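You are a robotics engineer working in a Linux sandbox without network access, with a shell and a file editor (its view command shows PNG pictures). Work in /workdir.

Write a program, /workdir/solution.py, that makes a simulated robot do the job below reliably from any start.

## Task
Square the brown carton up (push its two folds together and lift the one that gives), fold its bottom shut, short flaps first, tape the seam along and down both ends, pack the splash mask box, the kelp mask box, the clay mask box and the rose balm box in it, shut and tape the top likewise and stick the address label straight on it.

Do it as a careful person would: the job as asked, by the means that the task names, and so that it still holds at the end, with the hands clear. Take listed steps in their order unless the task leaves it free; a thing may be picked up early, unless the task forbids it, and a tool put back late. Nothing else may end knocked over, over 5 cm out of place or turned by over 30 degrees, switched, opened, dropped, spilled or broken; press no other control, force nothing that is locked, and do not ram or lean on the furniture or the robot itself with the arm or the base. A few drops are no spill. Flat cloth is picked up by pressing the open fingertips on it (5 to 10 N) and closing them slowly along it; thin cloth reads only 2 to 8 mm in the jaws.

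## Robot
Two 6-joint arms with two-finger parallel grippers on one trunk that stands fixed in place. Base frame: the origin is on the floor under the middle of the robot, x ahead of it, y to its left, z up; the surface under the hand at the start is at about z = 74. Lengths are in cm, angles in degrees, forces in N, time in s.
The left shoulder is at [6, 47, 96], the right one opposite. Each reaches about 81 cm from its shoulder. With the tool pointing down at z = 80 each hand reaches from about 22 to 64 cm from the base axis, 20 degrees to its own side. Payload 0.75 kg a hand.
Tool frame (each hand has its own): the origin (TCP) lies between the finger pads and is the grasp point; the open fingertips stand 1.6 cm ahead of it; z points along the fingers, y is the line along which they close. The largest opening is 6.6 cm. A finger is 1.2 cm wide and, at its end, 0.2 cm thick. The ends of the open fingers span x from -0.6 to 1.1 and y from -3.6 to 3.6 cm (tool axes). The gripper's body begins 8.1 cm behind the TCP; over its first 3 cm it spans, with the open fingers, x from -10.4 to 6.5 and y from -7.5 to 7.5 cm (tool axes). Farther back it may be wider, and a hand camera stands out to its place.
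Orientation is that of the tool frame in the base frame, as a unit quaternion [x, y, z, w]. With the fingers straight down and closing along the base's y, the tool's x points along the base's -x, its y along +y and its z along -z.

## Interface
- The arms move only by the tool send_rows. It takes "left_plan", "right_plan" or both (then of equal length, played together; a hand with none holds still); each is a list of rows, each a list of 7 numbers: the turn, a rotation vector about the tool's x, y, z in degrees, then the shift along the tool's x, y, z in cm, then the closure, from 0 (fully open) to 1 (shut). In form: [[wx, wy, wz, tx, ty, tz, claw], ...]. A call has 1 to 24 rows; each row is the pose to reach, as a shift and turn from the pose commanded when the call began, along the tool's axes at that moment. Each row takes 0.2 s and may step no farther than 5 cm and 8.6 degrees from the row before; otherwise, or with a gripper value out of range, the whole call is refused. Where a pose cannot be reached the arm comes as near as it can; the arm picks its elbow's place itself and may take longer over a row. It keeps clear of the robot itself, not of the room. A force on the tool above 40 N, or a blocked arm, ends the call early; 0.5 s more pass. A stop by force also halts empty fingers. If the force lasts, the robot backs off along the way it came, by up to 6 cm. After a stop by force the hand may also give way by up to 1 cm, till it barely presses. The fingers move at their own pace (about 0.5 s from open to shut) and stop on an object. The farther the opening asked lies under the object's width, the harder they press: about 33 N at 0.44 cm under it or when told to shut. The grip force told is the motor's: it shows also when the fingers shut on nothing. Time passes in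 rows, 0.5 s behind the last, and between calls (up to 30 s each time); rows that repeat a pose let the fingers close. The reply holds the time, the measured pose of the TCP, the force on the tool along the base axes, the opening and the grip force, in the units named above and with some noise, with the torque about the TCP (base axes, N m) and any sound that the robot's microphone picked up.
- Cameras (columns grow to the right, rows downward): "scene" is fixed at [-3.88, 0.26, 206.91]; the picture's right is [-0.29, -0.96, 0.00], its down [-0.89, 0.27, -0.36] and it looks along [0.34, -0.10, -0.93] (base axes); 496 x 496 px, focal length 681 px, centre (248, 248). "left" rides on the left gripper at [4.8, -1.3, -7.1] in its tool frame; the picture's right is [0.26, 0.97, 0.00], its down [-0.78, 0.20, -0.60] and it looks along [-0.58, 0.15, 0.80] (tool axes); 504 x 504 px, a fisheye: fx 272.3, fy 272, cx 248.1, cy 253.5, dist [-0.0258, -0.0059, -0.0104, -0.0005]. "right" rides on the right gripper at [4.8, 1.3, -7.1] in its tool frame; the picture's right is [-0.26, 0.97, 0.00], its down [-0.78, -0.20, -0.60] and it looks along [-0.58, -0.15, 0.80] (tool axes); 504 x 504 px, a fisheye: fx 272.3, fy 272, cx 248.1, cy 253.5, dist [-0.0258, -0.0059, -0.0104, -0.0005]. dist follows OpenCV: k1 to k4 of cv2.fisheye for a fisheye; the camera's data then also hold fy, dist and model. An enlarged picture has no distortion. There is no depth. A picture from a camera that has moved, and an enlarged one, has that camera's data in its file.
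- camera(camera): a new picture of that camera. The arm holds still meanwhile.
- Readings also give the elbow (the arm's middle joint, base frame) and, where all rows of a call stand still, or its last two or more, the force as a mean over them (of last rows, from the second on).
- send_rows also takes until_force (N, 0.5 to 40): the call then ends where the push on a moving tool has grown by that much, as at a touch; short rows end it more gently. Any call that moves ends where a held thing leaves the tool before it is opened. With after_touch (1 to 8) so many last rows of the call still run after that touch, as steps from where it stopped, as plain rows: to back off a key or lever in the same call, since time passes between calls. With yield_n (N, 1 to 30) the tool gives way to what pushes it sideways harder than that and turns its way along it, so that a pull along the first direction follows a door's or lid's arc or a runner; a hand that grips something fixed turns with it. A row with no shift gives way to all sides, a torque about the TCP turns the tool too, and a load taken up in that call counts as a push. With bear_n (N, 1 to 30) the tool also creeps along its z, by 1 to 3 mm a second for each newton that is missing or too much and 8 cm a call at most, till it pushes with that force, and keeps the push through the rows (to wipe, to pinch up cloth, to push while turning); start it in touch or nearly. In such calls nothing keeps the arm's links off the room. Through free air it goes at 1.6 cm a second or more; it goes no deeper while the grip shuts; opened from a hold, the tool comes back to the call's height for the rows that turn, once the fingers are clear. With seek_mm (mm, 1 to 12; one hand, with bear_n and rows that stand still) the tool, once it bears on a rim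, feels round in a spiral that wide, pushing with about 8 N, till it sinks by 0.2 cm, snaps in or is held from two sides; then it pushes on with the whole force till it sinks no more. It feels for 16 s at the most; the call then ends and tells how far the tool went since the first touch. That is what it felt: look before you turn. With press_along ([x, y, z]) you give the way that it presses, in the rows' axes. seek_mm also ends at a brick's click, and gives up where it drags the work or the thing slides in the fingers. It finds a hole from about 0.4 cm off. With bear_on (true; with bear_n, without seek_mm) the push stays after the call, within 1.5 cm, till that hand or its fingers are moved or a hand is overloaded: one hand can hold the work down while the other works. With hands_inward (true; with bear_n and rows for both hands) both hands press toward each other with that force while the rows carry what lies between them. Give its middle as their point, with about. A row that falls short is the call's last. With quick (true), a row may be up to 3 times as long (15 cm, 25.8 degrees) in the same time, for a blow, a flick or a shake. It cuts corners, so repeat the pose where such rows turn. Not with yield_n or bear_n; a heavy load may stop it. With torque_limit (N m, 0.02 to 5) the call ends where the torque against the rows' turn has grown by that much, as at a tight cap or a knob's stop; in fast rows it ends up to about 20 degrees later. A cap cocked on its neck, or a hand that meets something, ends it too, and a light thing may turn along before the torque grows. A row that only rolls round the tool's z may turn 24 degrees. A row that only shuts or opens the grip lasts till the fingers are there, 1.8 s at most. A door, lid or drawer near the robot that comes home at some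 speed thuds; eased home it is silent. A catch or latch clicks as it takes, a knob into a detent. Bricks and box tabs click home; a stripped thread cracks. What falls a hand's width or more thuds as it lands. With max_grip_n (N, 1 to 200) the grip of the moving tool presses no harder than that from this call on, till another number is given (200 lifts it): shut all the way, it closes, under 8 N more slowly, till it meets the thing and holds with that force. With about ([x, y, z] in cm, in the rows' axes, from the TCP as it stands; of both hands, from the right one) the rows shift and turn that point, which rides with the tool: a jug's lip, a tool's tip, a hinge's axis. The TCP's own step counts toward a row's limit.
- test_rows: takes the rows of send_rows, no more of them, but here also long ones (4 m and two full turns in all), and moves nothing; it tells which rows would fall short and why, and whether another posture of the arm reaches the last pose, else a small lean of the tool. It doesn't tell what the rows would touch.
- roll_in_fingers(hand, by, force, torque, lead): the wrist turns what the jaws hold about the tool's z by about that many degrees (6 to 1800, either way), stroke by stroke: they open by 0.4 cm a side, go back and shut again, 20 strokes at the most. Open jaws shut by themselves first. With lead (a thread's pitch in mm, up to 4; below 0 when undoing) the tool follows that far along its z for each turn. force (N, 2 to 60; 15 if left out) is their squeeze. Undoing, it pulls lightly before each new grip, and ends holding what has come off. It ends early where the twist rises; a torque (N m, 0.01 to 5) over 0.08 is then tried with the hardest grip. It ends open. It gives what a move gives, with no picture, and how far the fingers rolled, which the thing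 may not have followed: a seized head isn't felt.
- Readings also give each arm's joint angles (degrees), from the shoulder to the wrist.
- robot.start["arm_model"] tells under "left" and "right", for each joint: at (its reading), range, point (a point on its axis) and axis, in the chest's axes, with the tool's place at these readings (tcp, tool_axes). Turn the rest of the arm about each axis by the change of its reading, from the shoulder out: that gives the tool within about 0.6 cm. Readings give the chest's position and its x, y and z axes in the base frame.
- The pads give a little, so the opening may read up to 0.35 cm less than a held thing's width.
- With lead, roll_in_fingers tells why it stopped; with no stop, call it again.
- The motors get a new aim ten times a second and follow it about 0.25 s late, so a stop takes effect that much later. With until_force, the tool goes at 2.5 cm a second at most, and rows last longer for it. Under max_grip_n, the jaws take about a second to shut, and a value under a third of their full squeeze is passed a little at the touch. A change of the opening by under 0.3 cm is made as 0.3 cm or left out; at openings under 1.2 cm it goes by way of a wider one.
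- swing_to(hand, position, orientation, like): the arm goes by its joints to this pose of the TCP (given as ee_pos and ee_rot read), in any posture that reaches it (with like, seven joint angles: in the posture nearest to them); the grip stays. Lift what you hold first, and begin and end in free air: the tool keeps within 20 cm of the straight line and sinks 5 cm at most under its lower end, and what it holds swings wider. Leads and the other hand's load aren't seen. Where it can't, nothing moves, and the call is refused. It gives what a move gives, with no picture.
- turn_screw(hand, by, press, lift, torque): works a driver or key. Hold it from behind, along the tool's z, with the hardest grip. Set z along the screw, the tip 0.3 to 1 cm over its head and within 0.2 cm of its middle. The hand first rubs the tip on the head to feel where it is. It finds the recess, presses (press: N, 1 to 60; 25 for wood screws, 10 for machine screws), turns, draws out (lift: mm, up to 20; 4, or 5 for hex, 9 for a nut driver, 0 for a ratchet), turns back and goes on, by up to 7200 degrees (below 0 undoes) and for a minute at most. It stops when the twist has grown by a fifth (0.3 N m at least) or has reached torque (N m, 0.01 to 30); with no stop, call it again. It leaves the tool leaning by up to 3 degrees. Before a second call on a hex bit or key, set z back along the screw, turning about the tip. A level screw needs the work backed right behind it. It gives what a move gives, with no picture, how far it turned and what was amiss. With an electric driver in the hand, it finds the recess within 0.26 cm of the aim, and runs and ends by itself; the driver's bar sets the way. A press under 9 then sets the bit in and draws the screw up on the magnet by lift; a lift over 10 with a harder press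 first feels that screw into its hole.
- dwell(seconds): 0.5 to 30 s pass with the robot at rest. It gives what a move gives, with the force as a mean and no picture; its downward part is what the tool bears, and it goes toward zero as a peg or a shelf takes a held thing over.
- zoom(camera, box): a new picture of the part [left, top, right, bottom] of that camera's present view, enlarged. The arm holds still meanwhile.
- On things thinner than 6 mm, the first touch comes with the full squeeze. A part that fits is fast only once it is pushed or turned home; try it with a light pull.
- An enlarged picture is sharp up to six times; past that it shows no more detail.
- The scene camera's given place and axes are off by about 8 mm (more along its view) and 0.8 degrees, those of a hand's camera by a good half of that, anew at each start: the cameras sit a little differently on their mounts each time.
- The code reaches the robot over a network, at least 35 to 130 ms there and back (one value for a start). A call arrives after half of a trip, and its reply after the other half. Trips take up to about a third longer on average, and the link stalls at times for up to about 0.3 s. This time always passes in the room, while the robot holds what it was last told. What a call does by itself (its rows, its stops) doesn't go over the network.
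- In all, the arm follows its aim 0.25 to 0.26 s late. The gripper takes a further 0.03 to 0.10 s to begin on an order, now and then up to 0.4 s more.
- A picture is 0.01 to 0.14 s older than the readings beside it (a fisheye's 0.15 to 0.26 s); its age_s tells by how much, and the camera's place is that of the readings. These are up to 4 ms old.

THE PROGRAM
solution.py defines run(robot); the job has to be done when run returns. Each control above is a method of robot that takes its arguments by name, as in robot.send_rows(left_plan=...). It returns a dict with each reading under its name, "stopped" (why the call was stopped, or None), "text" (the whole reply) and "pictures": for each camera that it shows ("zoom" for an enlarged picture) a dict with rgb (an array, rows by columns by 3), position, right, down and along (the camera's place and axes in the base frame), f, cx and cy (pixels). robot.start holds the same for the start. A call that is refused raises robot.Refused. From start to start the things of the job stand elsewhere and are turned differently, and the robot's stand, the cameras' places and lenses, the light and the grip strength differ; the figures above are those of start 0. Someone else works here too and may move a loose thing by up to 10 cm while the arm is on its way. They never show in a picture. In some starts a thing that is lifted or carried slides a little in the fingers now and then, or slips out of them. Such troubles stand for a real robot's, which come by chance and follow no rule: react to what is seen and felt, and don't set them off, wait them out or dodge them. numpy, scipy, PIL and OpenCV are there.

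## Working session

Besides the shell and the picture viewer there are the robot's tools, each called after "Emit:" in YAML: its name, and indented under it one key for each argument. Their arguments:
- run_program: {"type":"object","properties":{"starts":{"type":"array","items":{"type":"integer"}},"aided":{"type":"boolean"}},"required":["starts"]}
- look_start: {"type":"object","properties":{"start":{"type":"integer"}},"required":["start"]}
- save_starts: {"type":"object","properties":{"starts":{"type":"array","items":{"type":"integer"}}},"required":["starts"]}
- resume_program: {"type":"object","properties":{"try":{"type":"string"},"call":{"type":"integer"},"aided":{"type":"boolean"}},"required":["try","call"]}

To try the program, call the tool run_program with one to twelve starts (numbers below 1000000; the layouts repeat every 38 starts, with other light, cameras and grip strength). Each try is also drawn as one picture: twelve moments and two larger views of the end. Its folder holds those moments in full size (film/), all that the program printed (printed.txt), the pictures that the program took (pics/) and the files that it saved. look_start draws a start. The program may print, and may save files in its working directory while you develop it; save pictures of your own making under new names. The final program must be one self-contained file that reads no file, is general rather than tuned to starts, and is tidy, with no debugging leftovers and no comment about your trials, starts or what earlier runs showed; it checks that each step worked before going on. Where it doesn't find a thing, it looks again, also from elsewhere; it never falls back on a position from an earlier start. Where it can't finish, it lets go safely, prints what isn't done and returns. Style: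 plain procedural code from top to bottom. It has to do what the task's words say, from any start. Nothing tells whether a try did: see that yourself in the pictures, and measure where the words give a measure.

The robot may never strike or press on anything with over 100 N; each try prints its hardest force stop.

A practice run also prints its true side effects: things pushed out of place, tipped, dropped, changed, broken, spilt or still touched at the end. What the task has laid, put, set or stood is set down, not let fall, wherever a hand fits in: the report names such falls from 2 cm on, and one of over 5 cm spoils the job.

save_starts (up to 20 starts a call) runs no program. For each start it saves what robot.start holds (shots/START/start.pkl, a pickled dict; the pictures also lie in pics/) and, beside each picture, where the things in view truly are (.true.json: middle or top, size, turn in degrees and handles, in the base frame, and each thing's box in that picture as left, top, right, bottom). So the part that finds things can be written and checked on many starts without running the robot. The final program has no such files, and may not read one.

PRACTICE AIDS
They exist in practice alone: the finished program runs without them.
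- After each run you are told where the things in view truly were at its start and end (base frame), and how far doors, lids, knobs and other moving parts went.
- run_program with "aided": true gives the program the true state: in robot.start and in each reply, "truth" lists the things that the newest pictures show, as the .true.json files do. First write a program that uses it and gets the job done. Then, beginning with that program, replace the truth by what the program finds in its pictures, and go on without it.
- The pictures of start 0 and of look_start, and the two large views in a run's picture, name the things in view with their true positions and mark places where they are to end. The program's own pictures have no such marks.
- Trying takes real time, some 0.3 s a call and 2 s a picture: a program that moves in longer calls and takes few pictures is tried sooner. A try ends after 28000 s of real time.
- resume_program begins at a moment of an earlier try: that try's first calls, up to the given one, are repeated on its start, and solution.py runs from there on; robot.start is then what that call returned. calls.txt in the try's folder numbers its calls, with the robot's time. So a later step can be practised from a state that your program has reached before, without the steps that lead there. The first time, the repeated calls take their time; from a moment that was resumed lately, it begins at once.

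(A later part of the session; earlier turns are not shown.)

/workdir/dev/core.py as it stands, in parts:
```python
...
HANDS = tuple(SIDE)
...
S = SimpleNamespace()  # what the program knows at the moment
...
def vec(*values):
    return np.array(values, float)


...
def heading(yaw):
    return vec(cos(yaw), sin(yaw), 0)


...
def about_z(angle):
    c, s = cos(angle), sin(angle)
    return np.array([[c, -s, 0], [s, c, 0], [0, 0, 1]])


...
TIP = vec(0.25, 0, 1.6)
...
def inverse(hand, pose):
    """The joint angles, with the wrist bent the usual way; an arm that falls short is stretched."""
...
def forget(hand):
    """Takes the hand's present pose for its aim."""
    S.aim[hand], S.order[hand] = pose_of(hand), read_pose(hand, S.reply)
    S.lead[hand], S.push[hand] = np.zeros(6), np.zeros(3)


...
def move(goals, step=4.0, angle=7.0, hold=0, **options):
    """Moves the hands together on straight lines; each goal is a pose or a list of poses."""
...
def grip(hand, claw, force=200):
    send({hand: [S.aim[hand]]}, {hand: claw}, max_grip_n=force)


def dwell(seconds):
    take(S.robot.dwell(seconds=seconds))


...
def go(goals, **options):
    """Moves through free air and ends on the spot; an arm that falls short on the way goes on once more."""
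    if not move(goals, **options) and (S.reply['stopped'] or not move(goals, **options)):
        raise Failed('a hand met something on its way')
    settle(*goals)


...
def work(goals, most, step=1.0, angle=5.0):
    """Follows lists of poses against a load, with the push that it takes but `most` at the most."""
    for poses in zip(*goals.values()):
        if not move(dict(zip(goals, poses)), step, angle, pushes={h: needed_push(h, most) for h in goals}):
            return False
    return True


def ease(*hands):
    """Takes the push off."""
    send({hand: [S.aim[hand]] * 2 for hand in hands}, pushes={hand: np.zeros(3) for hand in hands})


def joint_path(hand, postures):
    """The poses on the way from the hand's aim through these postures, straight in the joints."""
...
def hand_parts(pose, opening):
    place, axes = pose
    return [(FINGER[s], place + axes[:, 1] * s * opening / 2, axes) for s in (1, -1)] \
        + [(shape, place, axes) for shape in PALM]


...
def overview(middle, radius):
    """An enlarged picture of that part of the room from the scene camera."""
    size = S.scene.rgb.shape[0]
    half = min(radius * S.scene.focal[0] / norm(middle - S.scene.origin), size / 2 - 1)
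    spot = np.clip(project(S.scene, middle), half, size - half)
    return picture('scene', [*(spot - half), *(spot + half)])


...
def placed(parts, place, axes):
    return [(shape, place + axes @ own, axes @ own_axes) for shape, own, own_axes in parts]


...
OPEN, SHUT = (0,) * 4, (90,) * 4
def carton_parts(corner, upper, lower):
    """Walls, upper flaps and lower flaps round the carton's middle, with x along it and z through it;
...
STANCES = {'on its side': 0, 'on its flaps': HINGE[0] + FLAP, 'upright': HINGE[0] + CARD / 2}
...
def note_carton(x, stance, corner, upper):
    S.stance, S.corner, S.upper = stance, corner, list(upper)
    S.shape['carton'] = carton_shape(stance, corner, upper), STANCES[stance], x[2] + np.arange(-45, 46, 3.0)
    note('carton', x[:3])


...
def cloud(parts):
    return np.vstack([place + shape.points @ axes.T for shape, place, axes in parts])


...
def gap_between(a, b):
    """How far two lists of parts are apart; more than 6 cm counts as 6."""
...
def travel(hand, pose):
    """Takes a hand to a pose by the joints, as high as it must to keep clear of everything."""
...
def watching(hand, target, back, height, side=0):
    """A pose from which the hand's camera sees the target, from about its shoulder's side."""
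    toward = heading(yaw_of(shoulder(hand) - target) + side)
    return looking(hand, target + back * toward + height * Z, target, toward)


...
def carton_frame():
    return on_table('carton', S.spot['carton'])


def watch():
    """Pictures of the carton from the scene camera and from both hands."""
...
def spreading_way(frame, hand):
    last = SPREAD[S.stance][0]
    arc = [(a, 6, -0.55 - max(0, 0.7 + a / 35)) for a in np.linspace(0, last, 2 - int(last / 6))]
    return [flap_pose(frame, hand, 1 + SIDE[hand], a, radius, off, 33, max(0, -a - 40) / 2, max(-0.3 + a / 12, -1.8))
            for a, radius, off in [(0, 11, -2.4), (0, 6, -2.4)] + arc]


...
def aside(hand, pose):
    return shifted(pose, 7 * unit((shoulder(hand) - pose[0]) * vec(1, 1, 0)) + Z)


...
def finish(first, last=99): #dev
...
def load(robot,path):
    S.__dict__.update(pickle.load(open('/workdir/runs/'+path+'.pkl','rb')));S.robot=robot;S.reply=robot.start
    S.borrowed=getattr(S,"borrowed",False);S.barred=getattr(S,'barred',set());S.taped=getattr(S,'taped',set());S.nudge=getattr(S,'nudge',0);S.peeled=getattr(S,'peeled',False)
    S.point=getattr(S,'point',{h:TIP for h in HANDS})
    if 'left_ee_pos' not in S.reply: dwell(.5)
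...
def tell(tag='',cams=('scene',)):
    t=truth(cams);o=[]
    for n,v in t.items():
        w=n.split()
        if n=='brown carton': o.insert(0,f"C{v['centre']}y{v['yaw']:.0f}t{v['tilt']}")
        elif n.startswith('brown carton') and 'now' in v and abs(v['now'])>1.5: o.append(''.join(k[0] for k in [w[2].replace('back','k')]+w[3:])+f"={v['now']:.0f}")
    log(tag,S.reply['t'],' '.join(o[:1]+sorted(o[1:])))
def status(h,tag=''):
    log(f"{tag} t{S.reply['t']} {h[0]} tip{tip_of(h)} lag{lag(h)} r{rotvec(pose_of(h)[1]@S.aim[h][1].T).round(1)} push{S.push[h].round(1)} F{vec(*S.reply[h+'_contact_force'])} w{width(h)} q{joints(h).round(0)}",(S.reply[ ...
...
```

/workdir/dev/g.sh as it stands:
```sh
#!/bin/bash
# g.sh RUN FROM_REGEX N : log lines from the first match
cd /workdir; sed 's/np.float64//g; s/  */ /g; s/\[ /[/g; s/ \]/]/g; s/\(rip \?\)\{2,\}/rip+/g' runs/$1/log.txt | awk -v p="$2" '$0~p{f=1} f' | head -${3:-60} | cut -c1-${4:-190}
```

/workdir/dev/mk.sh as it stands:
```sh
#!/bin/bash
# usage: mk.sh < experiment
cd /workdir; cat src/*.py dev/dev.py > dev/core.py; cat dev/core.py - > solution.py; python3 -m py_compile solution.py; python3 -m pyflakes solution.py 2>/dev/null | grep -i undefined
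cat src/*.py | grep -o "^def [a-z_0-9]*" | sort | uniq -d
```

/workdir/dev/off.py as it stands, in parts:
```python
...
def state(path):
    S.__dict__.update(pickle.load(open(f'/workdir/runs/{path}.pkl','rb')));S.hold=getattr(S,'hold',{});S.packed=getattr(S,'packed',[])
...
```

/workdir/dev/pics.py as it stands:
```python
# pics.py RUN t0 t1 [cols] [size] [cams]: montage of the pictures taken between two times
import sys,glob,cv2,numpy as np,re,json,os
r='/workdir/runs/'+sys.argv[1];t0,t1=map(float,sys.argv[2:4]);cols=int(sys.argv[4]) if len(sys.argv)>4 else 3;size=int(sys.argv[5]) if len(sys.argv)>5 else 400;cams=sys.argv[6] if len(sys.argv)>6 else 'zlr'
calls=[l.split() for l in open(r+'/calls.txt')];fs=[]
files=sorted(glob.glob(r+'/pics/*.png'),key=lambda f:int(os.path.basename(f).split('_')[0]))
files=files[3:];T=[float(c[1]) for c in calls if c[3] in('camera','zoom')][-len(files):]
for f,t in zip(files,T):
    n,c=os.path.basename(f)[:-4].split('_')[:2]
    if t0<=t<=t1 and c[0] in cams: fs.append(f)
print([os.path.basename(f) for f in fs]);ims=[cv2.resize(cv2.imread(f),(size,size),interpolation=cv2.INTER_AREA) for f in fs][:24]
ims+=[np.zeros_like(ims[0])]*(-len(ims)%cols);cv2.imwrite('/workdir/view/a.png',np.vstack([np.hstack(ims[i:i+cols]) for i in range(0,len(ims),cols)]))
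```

View /workdir/view/a.png

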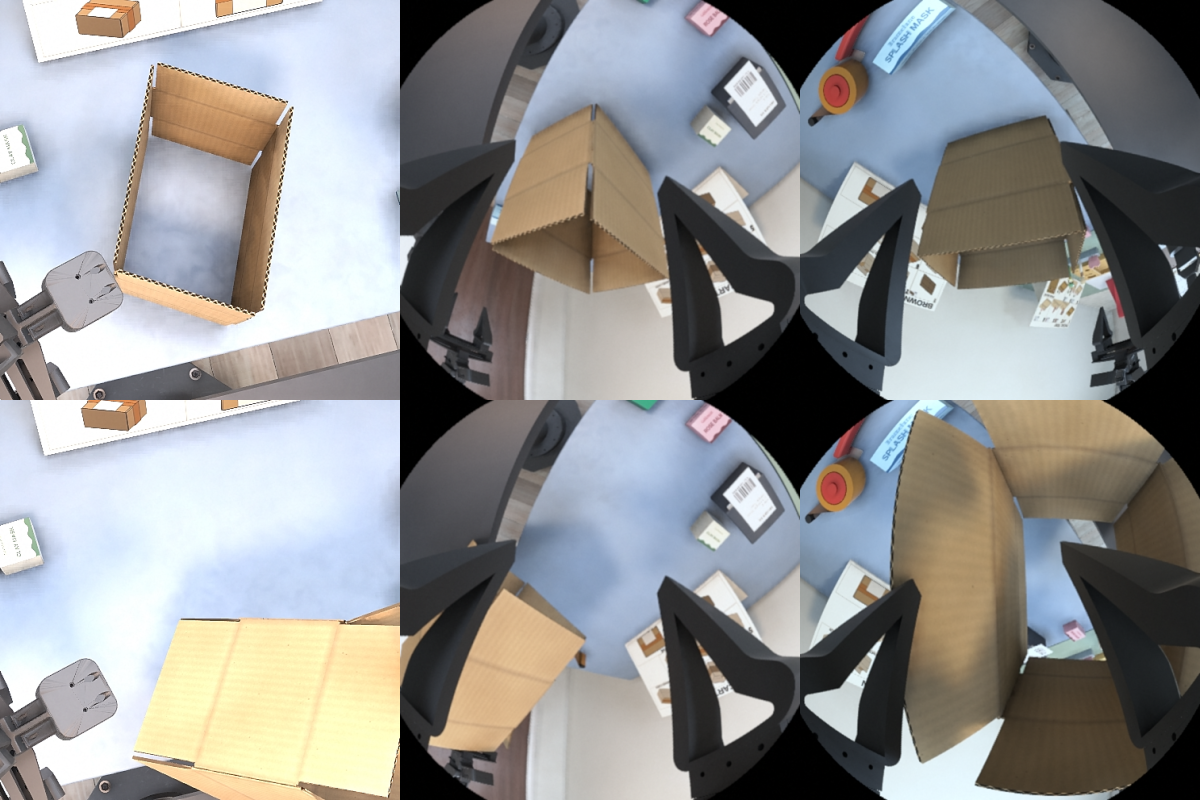

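```bash
cd /workdir; for r in runs/119* runs/115_* runs/110_* runs/112*; do sed 's/  */ /g; s/\[ /[/g' $r/log.txt | awk -v r=${r:5:11} '/^see/{c=$7; if(w==1){printf "after %s ", c; w=2} else if(w==3){print "spread", c, $5; w=0}} /^pinched/{split($0,A,"lag"); printf "%s before %s ", r, c} /^down/{split($0,A,"lag"); split(A[2],B,"] "); printf "lag%s] %s] ", B[1], B[4]; w=1} /^bent/{if(w==2) w=3}'; done | cut -c1-150; ls runs/119_start17/film; awk '$2>578 && $2<625' runs/119_start17/calls.txt | cut -c1-30 | tr '\n' ';'
```

```text
119_start17 before 92.1 lag[-0.29 -0.05 -1.1 ] F[-2.3 1.2 7.8] after 82.9 115_start10 before 92.5 lag[-0.07 0.33 -1.31] F[1.6 -0.4 5.8] after corner s
115_start13 before 92.4 lag[0.05 0.35 -0.8 ] F[1.3 1.5 4.3] after 88.5 spread 93.9 -38.31]
115_start19 before 92.9 lag[-0.48 -0.26 -0.53] F[0.4 -0.2 0.5] after 86.7 spread 93.8 -37.73]
115_start2 before 92.6 lag[0.02 0.35 -0.83] F[1.8 -0.6 5.1] after 86.0 spread 94.6 -40.92]
115_start22 before 92.8 lag[-0.08 0.09 -0.8 ] F[-0.4 0. 4.5] after 86.4 spread 92.5 -36.97]
115_start5 before 92.7 lag[0.19 0.48 -0.93] F[0. 0.2 5.2] after 87.0 spread 95.3 -39.02]
115_start7 before corner lag[0.16 0.03 -1.14] F[-1.5 1.7 8.4] after 86.7 spread corner -38.9
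110_start10 before corner lag[-0.29 0.34 -1.42] F[0.7 -1.3 7.1] after 87.2 spread 90.0 -37.49]
110_start13 before 89.8 lag[-0.01 0.47 -1.11] F[0.3 0.7 5. ] after 86.9 spread 92.1 -35.25]
110_start19 before corner lag[0.13 0.45 -0.89] F[-0.8 0.8 7.2] after 78.9 spread 89.5 -45.95]
110_start28 before 91.7 lag[0.01 0.2 -0.46] F[0. -0.5 1.9] after 86.7 spread 94.0 -39.23]
110_start36 before 87.5 lag[-0.1 0.17 -0.81] F[0.7 -0.6 4.4] after 85.2 spread corner -37.8
110_start4 before 92.6 lag[-0.23 0.2 -1.29] F[-1.7 1.2 5.7] after 80.5 spread 91.1 -41.78]
110_start5 before 94.5 lag[-0.4 0.17 -1.37] F[2.2 -1.4 5.4] after 85.0 spread corner -38.6
00_0s.png
01_41s.png
02_88s.png
03_130s.png
04_228s.png
05_359s.png
06_444s.png
07_503s.png
08_541s.png
09_599s.png
10_741s.png
11_825s.png
391 578.1 s camera;392 579.1 s camera;393 580.4 s send_rows;394 582.5 s send_rows;395 583.7 s send_rows;396 587.3 s send_rows;397 589.0 s send_rows;398 589.8 s send_rows;399 590.6 s send_rows;400 591.3 s send_rows;401 592.3 s send_rows;402 593.3 s send_rows;403 594.1 s send_rows;404 594.8 s send_rows;405 595.7 s send_rows;406 596.4 s send_rows;407 597.2 s send_rows;408 597.9 s send_rows;409 598.7 s send_rows;410 598.7 s camera;411 602.3 s dwell;412 603.3 s send_rows;413 605.6 s send_rows;414 607.8 s send_rows;415 609.0 s send_rows;416 612.3 s send_rows;417 613.5 s send_rows;418 614.5 s dwell;419 614.6 s zoom;420 614.6 s camera;421 614.7 s camera;
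```

```bash
cd /workdir; dev/mk.sh <<'E'
def run(robot):
    load(robot,'119_start17/s2')
    for h in HANDS: forget(h)
    S.claw={'left':1,'right':1}
    note_carton(vec(39.22,-9.63,-23.71),'on its flaps',82.9,OPEN)
    ways={h:spreading_way(carton_frame(),h) for h in HANDS}
    def look():
        tell();status('left');status('right')
        robot.camera(camera='right');robot.camera(camera='left');overview(vec(38,-12,95),20)
    look()
    for k in range(len(ways['left'])-3,1,-2):
        move({h:w[k] for h,w in ways.items()},step=2.5);look()
    move({h:w[0] for h,w in ways.items()},step=2.5);look()
    move({h:aside(h,w[0]) for h,w in ways.items()},step=2.5);look()
E
```

```text
(no output)
```

Emit:
resume_program:
  try: "119_start17"
  call: 412
  aided: true

```text
start 17: the program ran to its end; ended at 610 s after 29 calls; force stops 1, the hardest at 40 N; side effects: none; picture: runs/121_start17/film.png
truly, at the start (base frame, cm): brown carton middle [41.2, -8.3, 74.2], turned -90.0 degrees; splash mask box middle [35.7, 9.8, 76.3], turned 0.0 degrees; brown carton inside top [36.2, -8.3, 81.8], turned -90.0 degrees; kelp mask box middle [58.6, 9.8, 75.8], turned -82.0 degrees; clay mask box middle [42.7, 16.5, 76.3], turned -96.0 degrees; rose balm box middle [41.0, 25.3, 75.6], turned -36.0 degrees; address label middle [52.7, 22.8, 81.5], turned -90.0 degrees; brown carton back wall middle [41.2, -23.2, 75.1], turned to 178.0 degrees (shut 90.0, open 0.0); brown carton back bottom flap middle [31.8, -23.2, 75.1], turned to 0.0 degrees (shut 90.0, open 0.0); brown carton front bottom flap middle [31.8, -8.3, 74.2], turned to 0.0 degrees (shut 90.0, open 0.0); brown carton back top flap middle [50.6, -23.2, 75.1], turned to 0.0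 degrees (shut 90.0, open 0.0); brown carton left wall middle [41.2, -4.7, 74.8], turned to 2.0 degrees (shut 90.0, open 0.0); brown carton left bottom flap middle [32.2, -4.7, 74.8], turned to 0.0 degrees (shut 90.0, open 0.0); brown carton front top flap middle [50.6, -8.3, 74.2], turned to 0.0 degrees (shut 90.0, open 0.0); brown carton left top flap middle [50.2, -4.7, 74.8], turned to 0.0 degrees (shut 90.0, open 0.0); label feeder middle [55.3, 22.7, 77.7], turned -90.0 degrees
truly, at the end (base frame, cm): brown carton middle [46.9, -6.8, 74.2], turned -79.0 degrees; splash mask box middle [30.4, -41.1, 76.3], turned 180.0 degrees; brown carton inside top [42.0, -7.7, 81.8], turned -79.0 degrees; kelp mask box middle [27.1, 27.9, 75.8], turned -91.0 degrees; clay mask box middle [42.9, 18.0, 76.3], turned -111.0 degrees; rose balm box middle [38.8, 30.2, 75.6], turned 90.0 degrees; address label middle [52.7, 22.8, 81.5], turned -90.0 degrees; brown carton back bottom flap middle [40.3, -22.4, 79.7], turned to 0.0 degrees (shut 90.0, open 0.0); brown carton left bottom flap middle [37.3, -4.6, 77.1], turned to 0.0 degrees (shut 90.0, open 0.0); brown carton back wall middle [49.5, -20.6, 79.7], turned to 159.9 degrees (shut 90.0, open 0.0); brown carton left wall middle [46.1, -2.9, 77.1], turned to 20.1 degrees (shut 90.0, open 0.0); brown carton front bottom flap middle [37.7, -8.6, 74.2], turned to 0.1 degrees (shut 90.0, open 0.0); brown carton left top flap middle [55.0, -1.2, 77.1], turned to 0.0 degrees (shut 90.0, open 0.0); brown carton back top flap middle [58.8, -18.9, 79.7], turned to 0.0 degrees (shut 90.0, open 0.0); brown carton front top flap middle [56.1, -5.1, 74.2], turned to 0.1 degrees (shut 90.0, open 0.0); label feeder middle [55.3, 22.7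, 77.7], turned -90.0 degrees
truly, parts that move: brown carton back wall turns from 90 (shut) to 0 (open) degrees: 178 at the start, 119.1 to 178 on the way, 159.9 at the end; brown carton back bottom flap turns from 90 (shut) to 0 (open) degrees: 0 at the start, 0 to 0 on the way, 0 at the end; brown carton front bottom flap turns from 90 (shut) to 0 (open) degrees: 0 at the start, 0 to 0.1 on the way, 0.1 at the end; brown carton back top flap turns from 90 (shut) to 0 (open) degrees: 0 at the start, 0 to 0 on the way, 0 at the end; brown carton left wall turns from 90 (shut) to 0 (open) degrees: 2 at the start, 2 to 61 on the way, 20.1 at the end; brown carton left bottom flap turns from 90 (shut) to 0 (open) degrees: 0 at the start, 0 to 0 on the way, 0 at the end; brown carton front top flap turns from 90 (shut) to 0 (open) degrees: 0 at the start, 0 to 0.1 on the way, 0.1 at the end; brown carton left top flap turns from 90 (shut) to 0 (open) degrees: 0 at the start, 0 to 0 on the way, 0 at the end
```

```bash
cd /workdir; grep -n "shift\|confirm\|missed\|TROUBLE\|drag" runs/119_start17/log.txt | cut -c1-150 | head -30; head -c 600 runs/121_start17/calls.txt; echo; sed -n '108,112p' runs/119_start17/calls.txt; diff <(cut -c1-40 runs/119_start17/calls.txt | head -412) <(cut -c1-40 runs/121_start17/calls.txt | head -412) | head -12
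```

```text
4:shift kelp mask box left [57.96  9.84 97.91] [26.71 27.77 90.  ] lasting
5:confirm 223.8 kelp m True [58.07  9.85 97.88] d [ 0.12  0.01 -0.02] 0.68
6:missed t228.4 l tip[58.7   9.57 76.72] lag[-0.53  0.29 -0.92] r[-0.6 -1.2  0.2] push[0. 0. 0.] F[-3.5  2.3  0.4] w6.59 q[ 34.  62.  42.   7.  59. -5
7:shift kelp mask box left [58.07  9.85 97.88] [26.71 27.77 90.  ] lasting
8:confirm 234.9 kelp m True [58.15  9.85 98.02] d [0.08 0.   0.14] 0.67
9:confirm 254.0 kelp m True [26.47 27.85 89.34] d [-0.23  0.08 -0.66] 0.65
10:shift splash mask box right [35.11  9.74  0.26] [ 29.71 -41.23 180.  ] lasting
11:confirm 268.4 splash True [35.07  9.83  0.15] d [-0.05  0.09 -0.11] 0.66
12:confirm 291.4 splash True [ 30.01 -41.09 180.03] d [0.3  0.13 0.03] 0.73
13:shift clay mask box left [ 42.08  16.47 174.75] [ 53.71  11.27 270.  ] lasting
14:confirm 304.4 clay m True [ 42.08  16.37 173.83] d [-0.   -0.1  -0.92] 0.56
15:confirm 324.1 clay m True [ 53.89  10.85 271.6 ] d [ 0.19 -0.43  1.6 ] 0.63
16:shift rose balm box left [ 40.33  25.27 143.86] [ 38.71  29.27 270.  ] lasting
17:confirm 330.8 rose b True [ 40.36  25.26 143.94] d [ 0.02 -0.01  0.08] 0.62
18:confirm 350.8 rose b True [ 38.32  29.03 270.78] d [-0.38 -0.24  0.78] 0.66
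19:confirm 359.8 carton True [ 40.67  -8.31 -89.82] d [-0.06 -0.01  0.02] 0.54
20:dragged t368.4 r tip[ 45.95 -15.28  74.93] lag[-0.22 -0.22 -0.33] r[-0.2  0.1  0.4] push[ 3.   0.2 -7. ] F[-5.6 -2.3  8.3] w6.59 q[38. 46. 75. -0. 
25:confirm 405.7 carton True [ 45.7   -7.97 -90.23] d [-0.03  0.04  0.03] 0.50
26:dragged t413.5 l tip[44.46 -2.65 75.13] lag[ 0.03  0.53 -0.52] r[-0.   0.   0.1] push[-3.  -0.2 -7. ] F[ 3.9 -1.6 10.4] w6.59 q[52. 66. 36. -0. 68.
27:dragged t413.5 r tip[ 50.14 -28.7   74.92] lag[-0.16  0.14 -0.32] r[-0.2 -0.   0.9] push[ 3.   0.3 -7. ] F[-8.4 -3.8 12.2] w6.56 q[23. 41. 86. -0. 
31:confirm 431.3 carton True [ 45.62  -8.37 -77.51] d [0.01 0.03 0.05] 0.56
40:confirm 475.6 carton True [ 44.92  -8.09 -76.51] d [ 0.01  0.   -0.03] 0.57
68:TROUBLE the carton does not look as it should 632.5
71:TROUBLE the carton does not look as it should 688.1
74:TROUBLE the carton does not look as it should 740.6
77:TROUBLE the carton does not look as it should 797.5
1 3.4 s send_rows
2 3.4 s camera
3 3.5 s zoom
4 7.7 s send_rows
5 8.8 s dwell
6 8.8 s camera
7 11.6 s send_rows
8 12.6 s dwell
9 12.7 s camera
10 16.2 s send_rows
11 17.2 s dwell
12 17.3 s camera
13 22.5 s send_rows
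14 23.5 s dwell
15 23.6 s camera
16 27.8 s send_rows
17 28.8 s dwell
18 28.9 s camera
19 34.1 s send_rows
20 35.1 s dwell
21 35.2 s camera
22 38.0 s send_rows
23 39.0 s dwell
24 39.1 s camera
25 40.9 s send_rows
26 41.9 s dwell
27 42.0 s camera
28 45.0 s send_rows
29 46.0 s dwell
30 46.1 s camera
31 48.2 s send_rows
32 49.3 s dwell
33 49.4 s camera
34 50.7 s send_rows
35 51.8 s dwe
108 187.9 s dwell
109 194.4 s dwell
110 216.8 s send_rows
111 217.6 s send_rows
112 222.8 s send_rows
186,188c186,188
< 186 312.4 s send_rows
< 187 316.2 s send_rows
< 188 317.2 s send_rows
---
> 186 312.6 s send_rows
> 187 316.4 s send_rows
> 188 317.4 s send_rows
190c190
< 190 318.8 s send_rows
---
> 190 318.9 s send_rows
```

```bash
cd /workdir; cat > /tmp/t.py <<'E'
exec(open('/workdir/dev/off.py').read())
state('119_start17/s2')
note_carton(vec(39.22,-9.63,-23.71),'on its flaps',82.9,OPEN)
ways={h:spreading_way(carton_frame(),h) for h in HANDS}
names=['wall-y','wall+x','wall+y','wall-x','flap-y','flap+x','flap+y','flap-x']
# true front wall middle (35.5,-15.5) <-> mine offset
off=vec(39.22,-9.63,0)-(vec(35.7,-16.2,0)+7.45*heading(-23.71+82.9))
print('off',off)
for yaw,corner,w in ((-42,98,(35.5,-15.5)),(-36,95,(35.3,-16.3))):
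  c=vec(*w,0)+7.45*heading(yaw+corner)+off
  for h in HANDS:
    way=ways[h]
    for k,ang in [(len(way)-1,-40)]+[(k,-20) for k in range(len(way)-3,1,-2)]+[(0,-20),(-1,-20)]:
        pose=way[k] if k>=0 else aside(h,way[0])
        parts=placed(carton_parts(corner,(ang,0,ang,0),OPEN),vec(*c[:2],S.table+STANCES['on its flaps']),about_z(yaw))
        hp=hand_parts(pose,0)
        g=[(gap_between([a],[b]),n,m) for a,n in zip(hp,['f+','f-','palm','motor','wrist','cam']) for b,m in zip(parts,names)]
        tip=about_z(yaw).T@(pose[0]+pose[1]@TIP-vec(*c[:2],S.table+STANCES['on its flaps']))
        print(yaw,h[0],k,tip.round(1),' '.join('%s/%s %.1f'%(n,m,v) for v,n,m in sorted(g)[:4] if v<1.2))
E
python3 /tmp/t.py
```

```text
off [-0.3   0.17  0.  ]
-42 l 9 [-1.6 10.6 10.5] f+/flap+y 0.0 f-/flap+y 0.2
-42 l 7 [-1.2  9.6 11.1] f+/flap+y -0.8 f-/flap+y -0.2
-42 l 5 [-0.9  8.3 11.5] f+/flap+y 0.5 f-/flap+y 0.8
-42 l 3 [-1.3  6.6 11.6] 
-42 l 0 [-1.1  4.6 16.5] 
-42 l -1 [-7.9  6.3 17.5] 
-42 r 9 [  2.  -11.5  10.5] f-/flap-y -0.2 f+/flap-y -0.2
-42 r 7 [  1.6 -10.5  11.1] f-/flap-y -0.5 f+/flap-y -0.2
-42 r 5 [ 1.3 -9.2 11.5] f-/flap-y -0.3 f+/flap-y -0.1
-42 r 3 [ 1.7 -7.5 11.6] 
-42 r 0 [ 1.6 -5.5 16.5] 
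-42 r -1 [  1.2 -12.5  17.5] 
-36 l 9 [-0.4 11.5 10.5] f+/flap+y -0.2 f-/flap+y -0.1
-36 l 7 [-0.1 10.5 11.1] f-/flap+y -0.6 f+/flap+y -0.3
-36 l 5 [ 0.1  9.2 11.5] f+/flap+y -0.3 f-/flap+y 0.1
-36 l 3 [-0.5  7.5 11.6] f+/flap+y 1.1
-36 l 0 [-0.6  5.5 16.5] 
-36 l -1 [-7.2  7.9 17.5] 
-36 r 9 [  0.8 -10.9  10.5] f-/flap-y -0.1 f+/flap-y -0.0
-36 r 7 [ 0.6 -9.9 11.1] f-/flap-y -0.9 f+/flap-y -0.1
-36 r 5 [ 0.4 -8.5 11.5] f-/flap-y 0.1 f+/flap-y 0.7
-36 r 3 [ 1.  -6.8 11.6] 
-36 r 0 [ 1.1 -4.9 16.5] 
-36 r -1 [  0.  -11.8  17.5] 
```

View /workdir/runs/119_start17/film/09_599s.png

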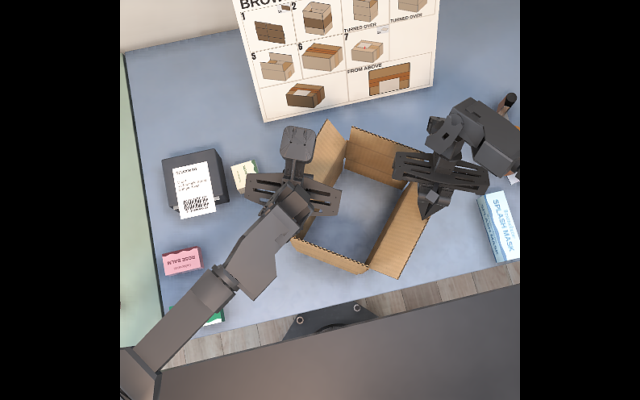

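View /workdir/runs/119_start17/film/10_741s.png

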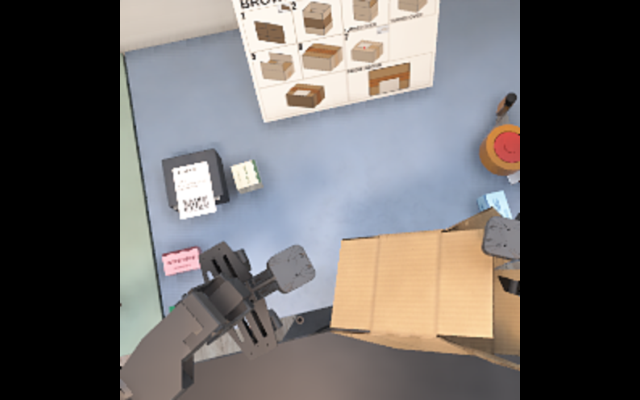

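```bash
cd /workdir; cat >> /tmp/t.py <<'E'
print('travel')
S.aim={h:aside(h,ways[h][0]) for h in HANDS};S.reply={'left_width':0,'right_width':0}
note_carton(S.spot['carton'],S.stance,S.corner,[-22,0,-22,0])
c=vec(35.5,-15.5,0)+7.45*heading(-42+96)+off
parts=placed(carton_parts(96,(-20,0,-20,0),OPEN),vec(*c[:2],S.table+STANCES['on its flaps']),about_z(-42))
def joints(h): return inverse(h,S.aim[h])
def swing(p):
    for h,w in p.items():
        print(h,len(w))
        for pose in joint_path(h,w):
            g=[(gap_between([a],[b]),n,m) for a,n in zip(hand_parts(pose,0),['f+','f-','palm','motor','wrist','cam']) for b,m in zip(parts,names)]
            print(' ',(pose[0]+pose[1]@TIP).round(),' '.join('%s/%s %.1f'%(n,m,v) for v,n,m in sorted(g)[:2]))
        S.aim[h]=pose
middle=cloud(S.parts['carton']).mean(0)
for h in HANDS: travel(h,watching(h,middle,30,26))
E
python3 /tmp/t.py | sed -n '/travel/,$p'
```

```text
travel
left 1
  [ 37.   2. 104.] f-/flap+y 3.4 f+/flap-x 3.7
  [ 36.   3. 104.] f+/flap-x 3.5 f-/flap-x 3.7
  [ 34.   5. 104.] f+/flap+y 3.8 f-/flap+y 4.1
  [ 33.   6. 104.] f+/flap+y 4.0 f-/flap+y 4.2
  [ 32.   7. 105.] f+/flap+y 4.3 f-/flap+y 4.6
  [ 30.   8. 105.] f+/flap-x 5.4 f-/flap-x 5.5
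  [ 29.  10. 105.] cam/flap+x 6.0 cam/flap+y 6.0
  [ 27.  11. 105.] cam/flap+x 6.0 cam/flap+y 6.0
right 1
  [ 31. -20. 105.] f+/flap-y 3.9 f-/flap-y 3.9
  [ 30. -20. 105.] f+/flap-y 4.7 f-/flap-y 4.7
  [ 30. -20. 105.] f-/flap-y 4.8 f+/flap-y 5.3
  [ 29. -21. 105.] f-/flap-y 5.1 f+/flap-y 5.5
  [ 28. -21. 105.] f-/flap-y 5.9 f+/flap-y 6.0
  [ 27. -22. 105.] cam/flap+x 6.0 cam/flap+y 6.0
  [ 27. -23. 105.] cam/flap+x 6.0 cam/flap+y 6.0
  [ 26. -23. 105.] cam/flap+x 6.0 cam/flap+y 6.0
  [ 26. -24. 105.] cam/flap+x 6.0 cam/flap+y 6.0
  [ 25. -25. 105.] cam/flap+x 6.0 cam/flap+y 6.0
  [ 25. -25. 105.] cam/flap+x 6.0 cam/flap+y 6.0
  [ 24. -26. 105.] cam/flap+x 6.0 cam/flap+y 6.0
  [ 24. -27. 105.] cam/flap+x 6.0 cam/flap+y 6.0
  [ 24. -27. 105.] cam/flap+x 6.0 cam/flap+y 6.0
```

```bash
cd /workdir; dev/mk.sh <<'E'
class End(Exception): pass
def bend(ways, most, seconds):
    for hand in HANDS:
        grip(hand, 1)
        travel(hand, aside(hand, ways[hand][0]))
    go({hand: way[:2] for hand, way in ways.items()}, step=2.5)
    done = work({hand: way[2:] + way[-1:] for hand, way in ways.items()}, most)
    status('left', 'bent'); status('right'); tell() #dev
    for left in range(seconds * done, 0, -30):
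        dwell(min(left, 30))
    ease(*HANDS)
    def look():
        tell('',('right',));status('left');status('right');overview(vec(38,-12,95),20)
    look()
    for k in range(len(ways['left'])-3,1,-2):
        move({h:w[k] for h,w in ways.items()},step=2.5);look()
    move({h:w[0] for h,w in ways.items()},step=2.5);look()
    move({h:aside(h,w[0]) for h,w in ways.items()},step=2.5);look()
    watch();look()
    raise End
def run(robot):
    load(robot,'115_start17/s1')
    try: finish(2,3)
    except End: pass
E
```

```text
(no output)
```

Emit:
resume_program:
  try: "115_start17"
  call: 109
  aided: true

```text
start 17: the program ran to its end; ended at 670 s after 348 calls; force stops 0; side effects: none; picture: runs/122_start17/film.png
truly, at the start (base frame, cm): brown carton middle [41.2, -8.3, 74.2], turned -90.0 degrees; splash mask box middle [35.7, 9.8, 76.3], turned 0.0 degrees; brown carton inside top [36.2, -8.3, 81.8], turned -90.0 degrees; kelp mask box middle [58.6, 9.8, 75.8], turned -82.0 degrees; clay mask box middle [42.7, 16.5, 76.3], turned -96.0 degrees; rose balm box middle [41.0, 25.3, 75.6], turned -36.0 degrees; address label middle [52.7, 22.8, 81.5], turned -90.0 degrees; brown carton back wall middle [41.2, -23.2, 75.1], turned to 178.0 degrees (shut 90.0, open 0.0); brown carton back bottom flap middle [31.8, -23.2, 75.1], turned to 0.0 degrees (shut 90.0, open 0.0); brown carton front bottom flap middle [31.8, -8.3, 74.2], turned to 0.0 degrees (shut 90.0, open 0.0); brown carton back top flap middle [50.6, -23.2, 75.1], turned to 0.0 degrees (shut 90.0, open 0.0); brown carton left wall middle [41.2, -4.7, 74.8], turned to 2.0 degrees (shut 90.0, open 0.0); brown carton left bottom flap middle [32.2, -4.7, 74.8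], turned to 0.0 degrees (shut 90.0, open 0.0); brown carton front top flap middle [50.6, -8.3, 74.2], turned to 0.0 degrees (shut 90.0, open 0.0); brown carton left top flap middle [50.2, -4.7, 74.8], turned to 0.0 degrees (shut 90.0, open 0.0); label feeder middle [55.3, 22.7, 77.7], turned -90.0 degrees
truly, at the end (base frame, cm): brown carton middle [36.3, -15.7, 87.1], turned -38.0 degrees; splash mask box middle [30.6, -41.2, 76.3], turned 180.0 degrees; brown carton inside top [41.0, -9.6, 92.1], turned -38.0 degrees; kelp mask box middle [27.3, 28.1, 75.8], turned -90.0 degrees; clay mask box middle [54.3, 11.7, 76.3], turned 1.0 degrees; rose balm box middle [41.1, 25.4, 75.6], turned -36.0 degrees; address label middle [52.7, 22.8, 81.5], turned -90.0 degrees; brown carton left bottom flap middle [32.0, -2.7, 96.1], turned to 0.0 degrees (shut 90.0, open 0.0); brown carton front bottom flap middle [35.2, -17.1, 96.1], turned to -26.8 degrees (shut 90.0, open 0.0); brown carton left wall middle [32.0, -2.7, 87.1], turned to 91.3 degrees (shut 90.0, open 0.0); brown carton back bottom flap middle [45.9, -2.7, 96.4], turned to -13.2 degrees (shut 90.0, open 0.0); brown carton back wall middle [45.4, -3.4, 87.1], turned to 88.7 degrees (shut 90.0, open 0.0); brown carton right bottom flap middle [49.7, -16.4, 96.1], turned to 0.0 degrees (shut 90.0, open 0.0); brown carton left top flap middle [32.0, -2.7, 78.2], turned to 1.3 degrees (shut 90.0, open 0.0); brown carton front top flap middle [36.3, -15.7, 77.8], turned to 0.2 degrees (shut 90.0, open 0.0); brown carton right wall middle [49.7, -16.4, 87.1], turned to 91.3 degrees (shut 90.0, open 0.0)
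truly, parts that move: brown carton back wall turns from 90 (shut) to 0 (open) degrees: 178 at the start, 45 to 178 on the way, 88.7 at the end; brown carton back bottom flap turns from 90 (shut) to 0 (open) degrees: 0 at the start, -28.4 to 1.9 on the way, -13.2 at the end; brown carton front bottom flap turns from 90 (shut) to 0 (open) degrees: 0 at the start, -51.4 to 0.1 on the way, -26.8 at the end; brown carton back top flap turns from 90 (shut) to 0 (open) degrees: 0 at the start, -0.6 to 3.6 on the way, 1.4 at the end; brown carton left wall turns from 90 (shut) to 0 (open) degrees: 2 at the start, 2 to 135 on the way, 91.3 at the end; brown carton left bottom flap turns from 90 (shut) to 0 (open) degrees: 0 at the start, 0 to 0 on the way, 0 at the end; brown carton front top flap turns from 90 (shut) to 0 (open) degrees: 0 at the start, -0.8 to 0.6 on the way, 0.2 at the end; brown carton left top flap turns from 90 (shut) to 0 (open) degrees: 0 at the start, 0 to 1.3 on the way, 1.3 at the end
Trouble: the rose balm box slipped out of the fingers.
SAVED s2 594.8
```

```bash
cd /workdir; dev/g.sh 122_start17 "== 3" 40 160; grep -h "slipped\|missed" -A1 runs/122_start17/log.txt | cut -c1-150; python3 dev/pics.py 122_start17 645 672 5 300 zr
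```

```text
== 3 fold its bottom shut 594.8 cpu 75
pinched t609.5 l tip[35.18 -9.45 89.26] lag[-0.09 -0.13 -0.12] r[0.5 -0.4 0.6] push[0. 0. 0.] F[0.4 -2.6 0.4] w0.24 q[80. 53. 79. -112. 68. 46.] 
down t619.4 l tip[41.06 -2.88 96.47] lag[0.24 0.2 -0.51] r[-0.3 -0.3 -0.2] push[0. 0. 0.] F[0.1 0.2 2.7] w0.24 q[62. 32. 66. -25. 55. 46.] 
 619.4 C[36.1, -17.3, 87.1]y-26t90 kw=92 lw=88 rw=88
see 629.8 [39.29 -10.54 -25.57] corner 87.5 [-1. 0. 0. -0.] 0.52
 true 629.8 C[36.1, -17.3, 87.1]y-26t90 kw=93 lw=87 rw=87
crease spreading_way ['2.5', '3.3']
bent t650.8 l tip[45.86 -0.94 97.62] lag[-0.17 -0.39 -0.32] r[-0.2 -0.3 0.1] push[4.6 5.2 -1.7] F[-2. -7.4 0.9] w0.0 q[56. 35. 58. -19. 59. 36.] 
 t650.8 r tip[32.93 -19.99 97.37] lag[-0.05 0.25 -0.07] r[0.1 -0.7 -0.1] push[-1. -2.4 -5.4] F[5.2 5. 2.1] w0.0 q[30. 17. 88. 27. 94. 53.] 
 650.8 C[36.3, -15.8, 87.1]y-37t90 fbf=-50 kbf=-28 ktf=4 kw=86 lw=94 rw=94
 655.4 C[36.3, -15.6, 87.1]y-37t90 fbf=-50 kbf=-21 ktf=2 kw=86 lw=94 rw=94
 t655.4 l tip[45.44 -1.35 97.8] lag[0.26 0.01 -0.49] r[-0.9 0.1 -0.1] push[0. 0. 0.] F[0.9 -3.7 2.1] w0.0 q[56. 35. 58. -18. 59. 36.] 
 t655.4 r tip[32.87 -19.97 97.46] lag[0.02 0.22 -0.16] r[0.4 -0.5 -0.3] push[0. 0. 0.] F[3.5 2.1 1.7] w0.0 q[30. 17. 88. 27. 94. 53.] 
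 656.3 C[36.2, -15.8, 87.1]y-38t90 fbf=-37 kbf=-15 kw=87 lw=93 rw=93
 t656.3 l tip[45.14 -2.27 98.28] lag[0.1 -0.01 -0.39] r[-0.8 -0. 0.1] push[0. 0. 0.] F[-1.8 3.5 -0.7] w0.0 q[57. 36. 54. -18. 62. 36.] 
 t656.3 r tip[33.3 -18.95 98.31] lag[0.04 0.15 -0.42] r[0.5 -0.1 -0.5] push[0. 0. 0.] F[-0.5 -0.4 0.4] w0.0 q[31. 18. 84. 28. 96. 55.] 
 657.2 C[36.3, -15.7, 87.1]y-38t90 fbf=-29 kbf=-13 kw=89 lw=91 rw=91
 t657.2 l tip[44.7 -3.36 98.8] lag[-0.11 -0.1 -0.48] r[-0.3 0.1 0.4] push[0. 0. 0.] F[-2. 3.4 -1.1] w0.0 q[58. 39. 49. -19. 65. 37.] 
 t657.2 r tip[33.89 -17.83 98.44] lag[0.1 0.21 -0.13] r[0.3 0.1 -0.4] push[0. 0. 0.] F[-2.1 -1.2 -0.9] w0.0 q[32. 20. 81. 28. 97. 57.] 
 658.1 C[36.3, -15.7, 87.1]y-38t90 fbf=-27 kbf=-13 kw=89 lw=91 rw=91
 t658.1 l tip[43.07 -4.47 98.9] lag[0.01 0.05 -0.47] r[-0.2 -0.1 0.2] push[0. 0. 0.] F[-1.9 4.4 -1.8] w0.0 q[60. 39. 48. -20. 66. 39.] 
 t658.1 r tip[35.35 -16.93 98.72] lag[0.15 0.28 -0.28] r[0.2 0.2 -0.5] push[0. 0. 0.] F[-3. -2. -1.6] w0.0 q[32. 24. 75. 28. 99. 58.] 
 659.4 C[36.3, -15.7, 87.1]y-38t90 fbf=-27 kbf=-13 kw=89 lw=91 rw=91
 t659.4 l tip[41.83 -6.07 103.56] lag[-0.01 0.12 -0.21] r[-0.5 -0.1 0.3] push[0. 0. 0.] F[0.6 -0.8 0.1] w0.0 q[62. 36. 46. -21. 65. 39.] 
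 t659.4 r tip[36.62 -15.39 103.56] lag[0.14 0.25 -0.2] r[0. 0.1 -0.3] push[0. 0. 0.] F[-2.8 -2. -2.1] w0.0 q[33. 28. 59. 30. 109. 64.] 
 660.8 C[36.3, -15.7, 87.1]y-38t90 fbf=-27 kbf=-13 kw=89 lw=91 rw=91
 t660.8 l tip[37.96 0.05 104.58] lag[-0.03 -0.18 -0.22] r[-0.2 -0.2 0.5] push[0. 0. 0.] F[1.9 -2.8 1.9] w0.0 q[63. 19. 73. -24. 57. 44.] 
 t660.8 r tip[31.8 -20.29 104.69] lag[-0.01 0.23 -0.33] r[0.3 -0.3 -0.2] push[0. 0. 0.] F[2.6 1.8 1.2] w0.0 q[30. 13. 80. 28. 105. 59.] 
 670.0 C[36.3, -15.7, 87.1]y-38t90 fbf=-27 kbf=-13 kw=89 lw=91 rw=91
 t670.0 l tip[27.49 10.3 105.65] lag[0.11 -0.42 -0.35] r[-0.5 0.1 0.4] push[0. 0. 0.] F[1. -0.7 -0.9] w6.56 q[60. 4. 83. 0. 80. -14.] 
 t670.0 r tip[23.22 -28.22 105.56] lag[0.29 0.22 -0.25] r[0.7 -1.1 0.4] push[0. 0. 0.] F[0.6 1.8 0.6] w6.59 q[48. -29. 116. -0. 79. -15.] 
TROUBLE the rose balm box slipped out of the fingers 332.6
 t332.6 l tip[40.56 25.36 81.72] lag[0. 0. 0.] r[0. 0. 0.] push[0. 0. 0.] F[ 0.6 -0.2 -1.6] w0.0 q[ 32.  22. 105.  -0.  52.  -4.] stopped in row 3 (le
['471_right.png', '472_zoom.png', '474_right.png', '475_zoom.png', '477_right.png', '478_zoom.png', '480_right.png', '481_zoom.png', '483_right.png', '484_zoom.png', '486_right.png', '487_zoom.png', '493_zoom.png', '495_right.png', '496_right.png', '497_zoom.png']
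```

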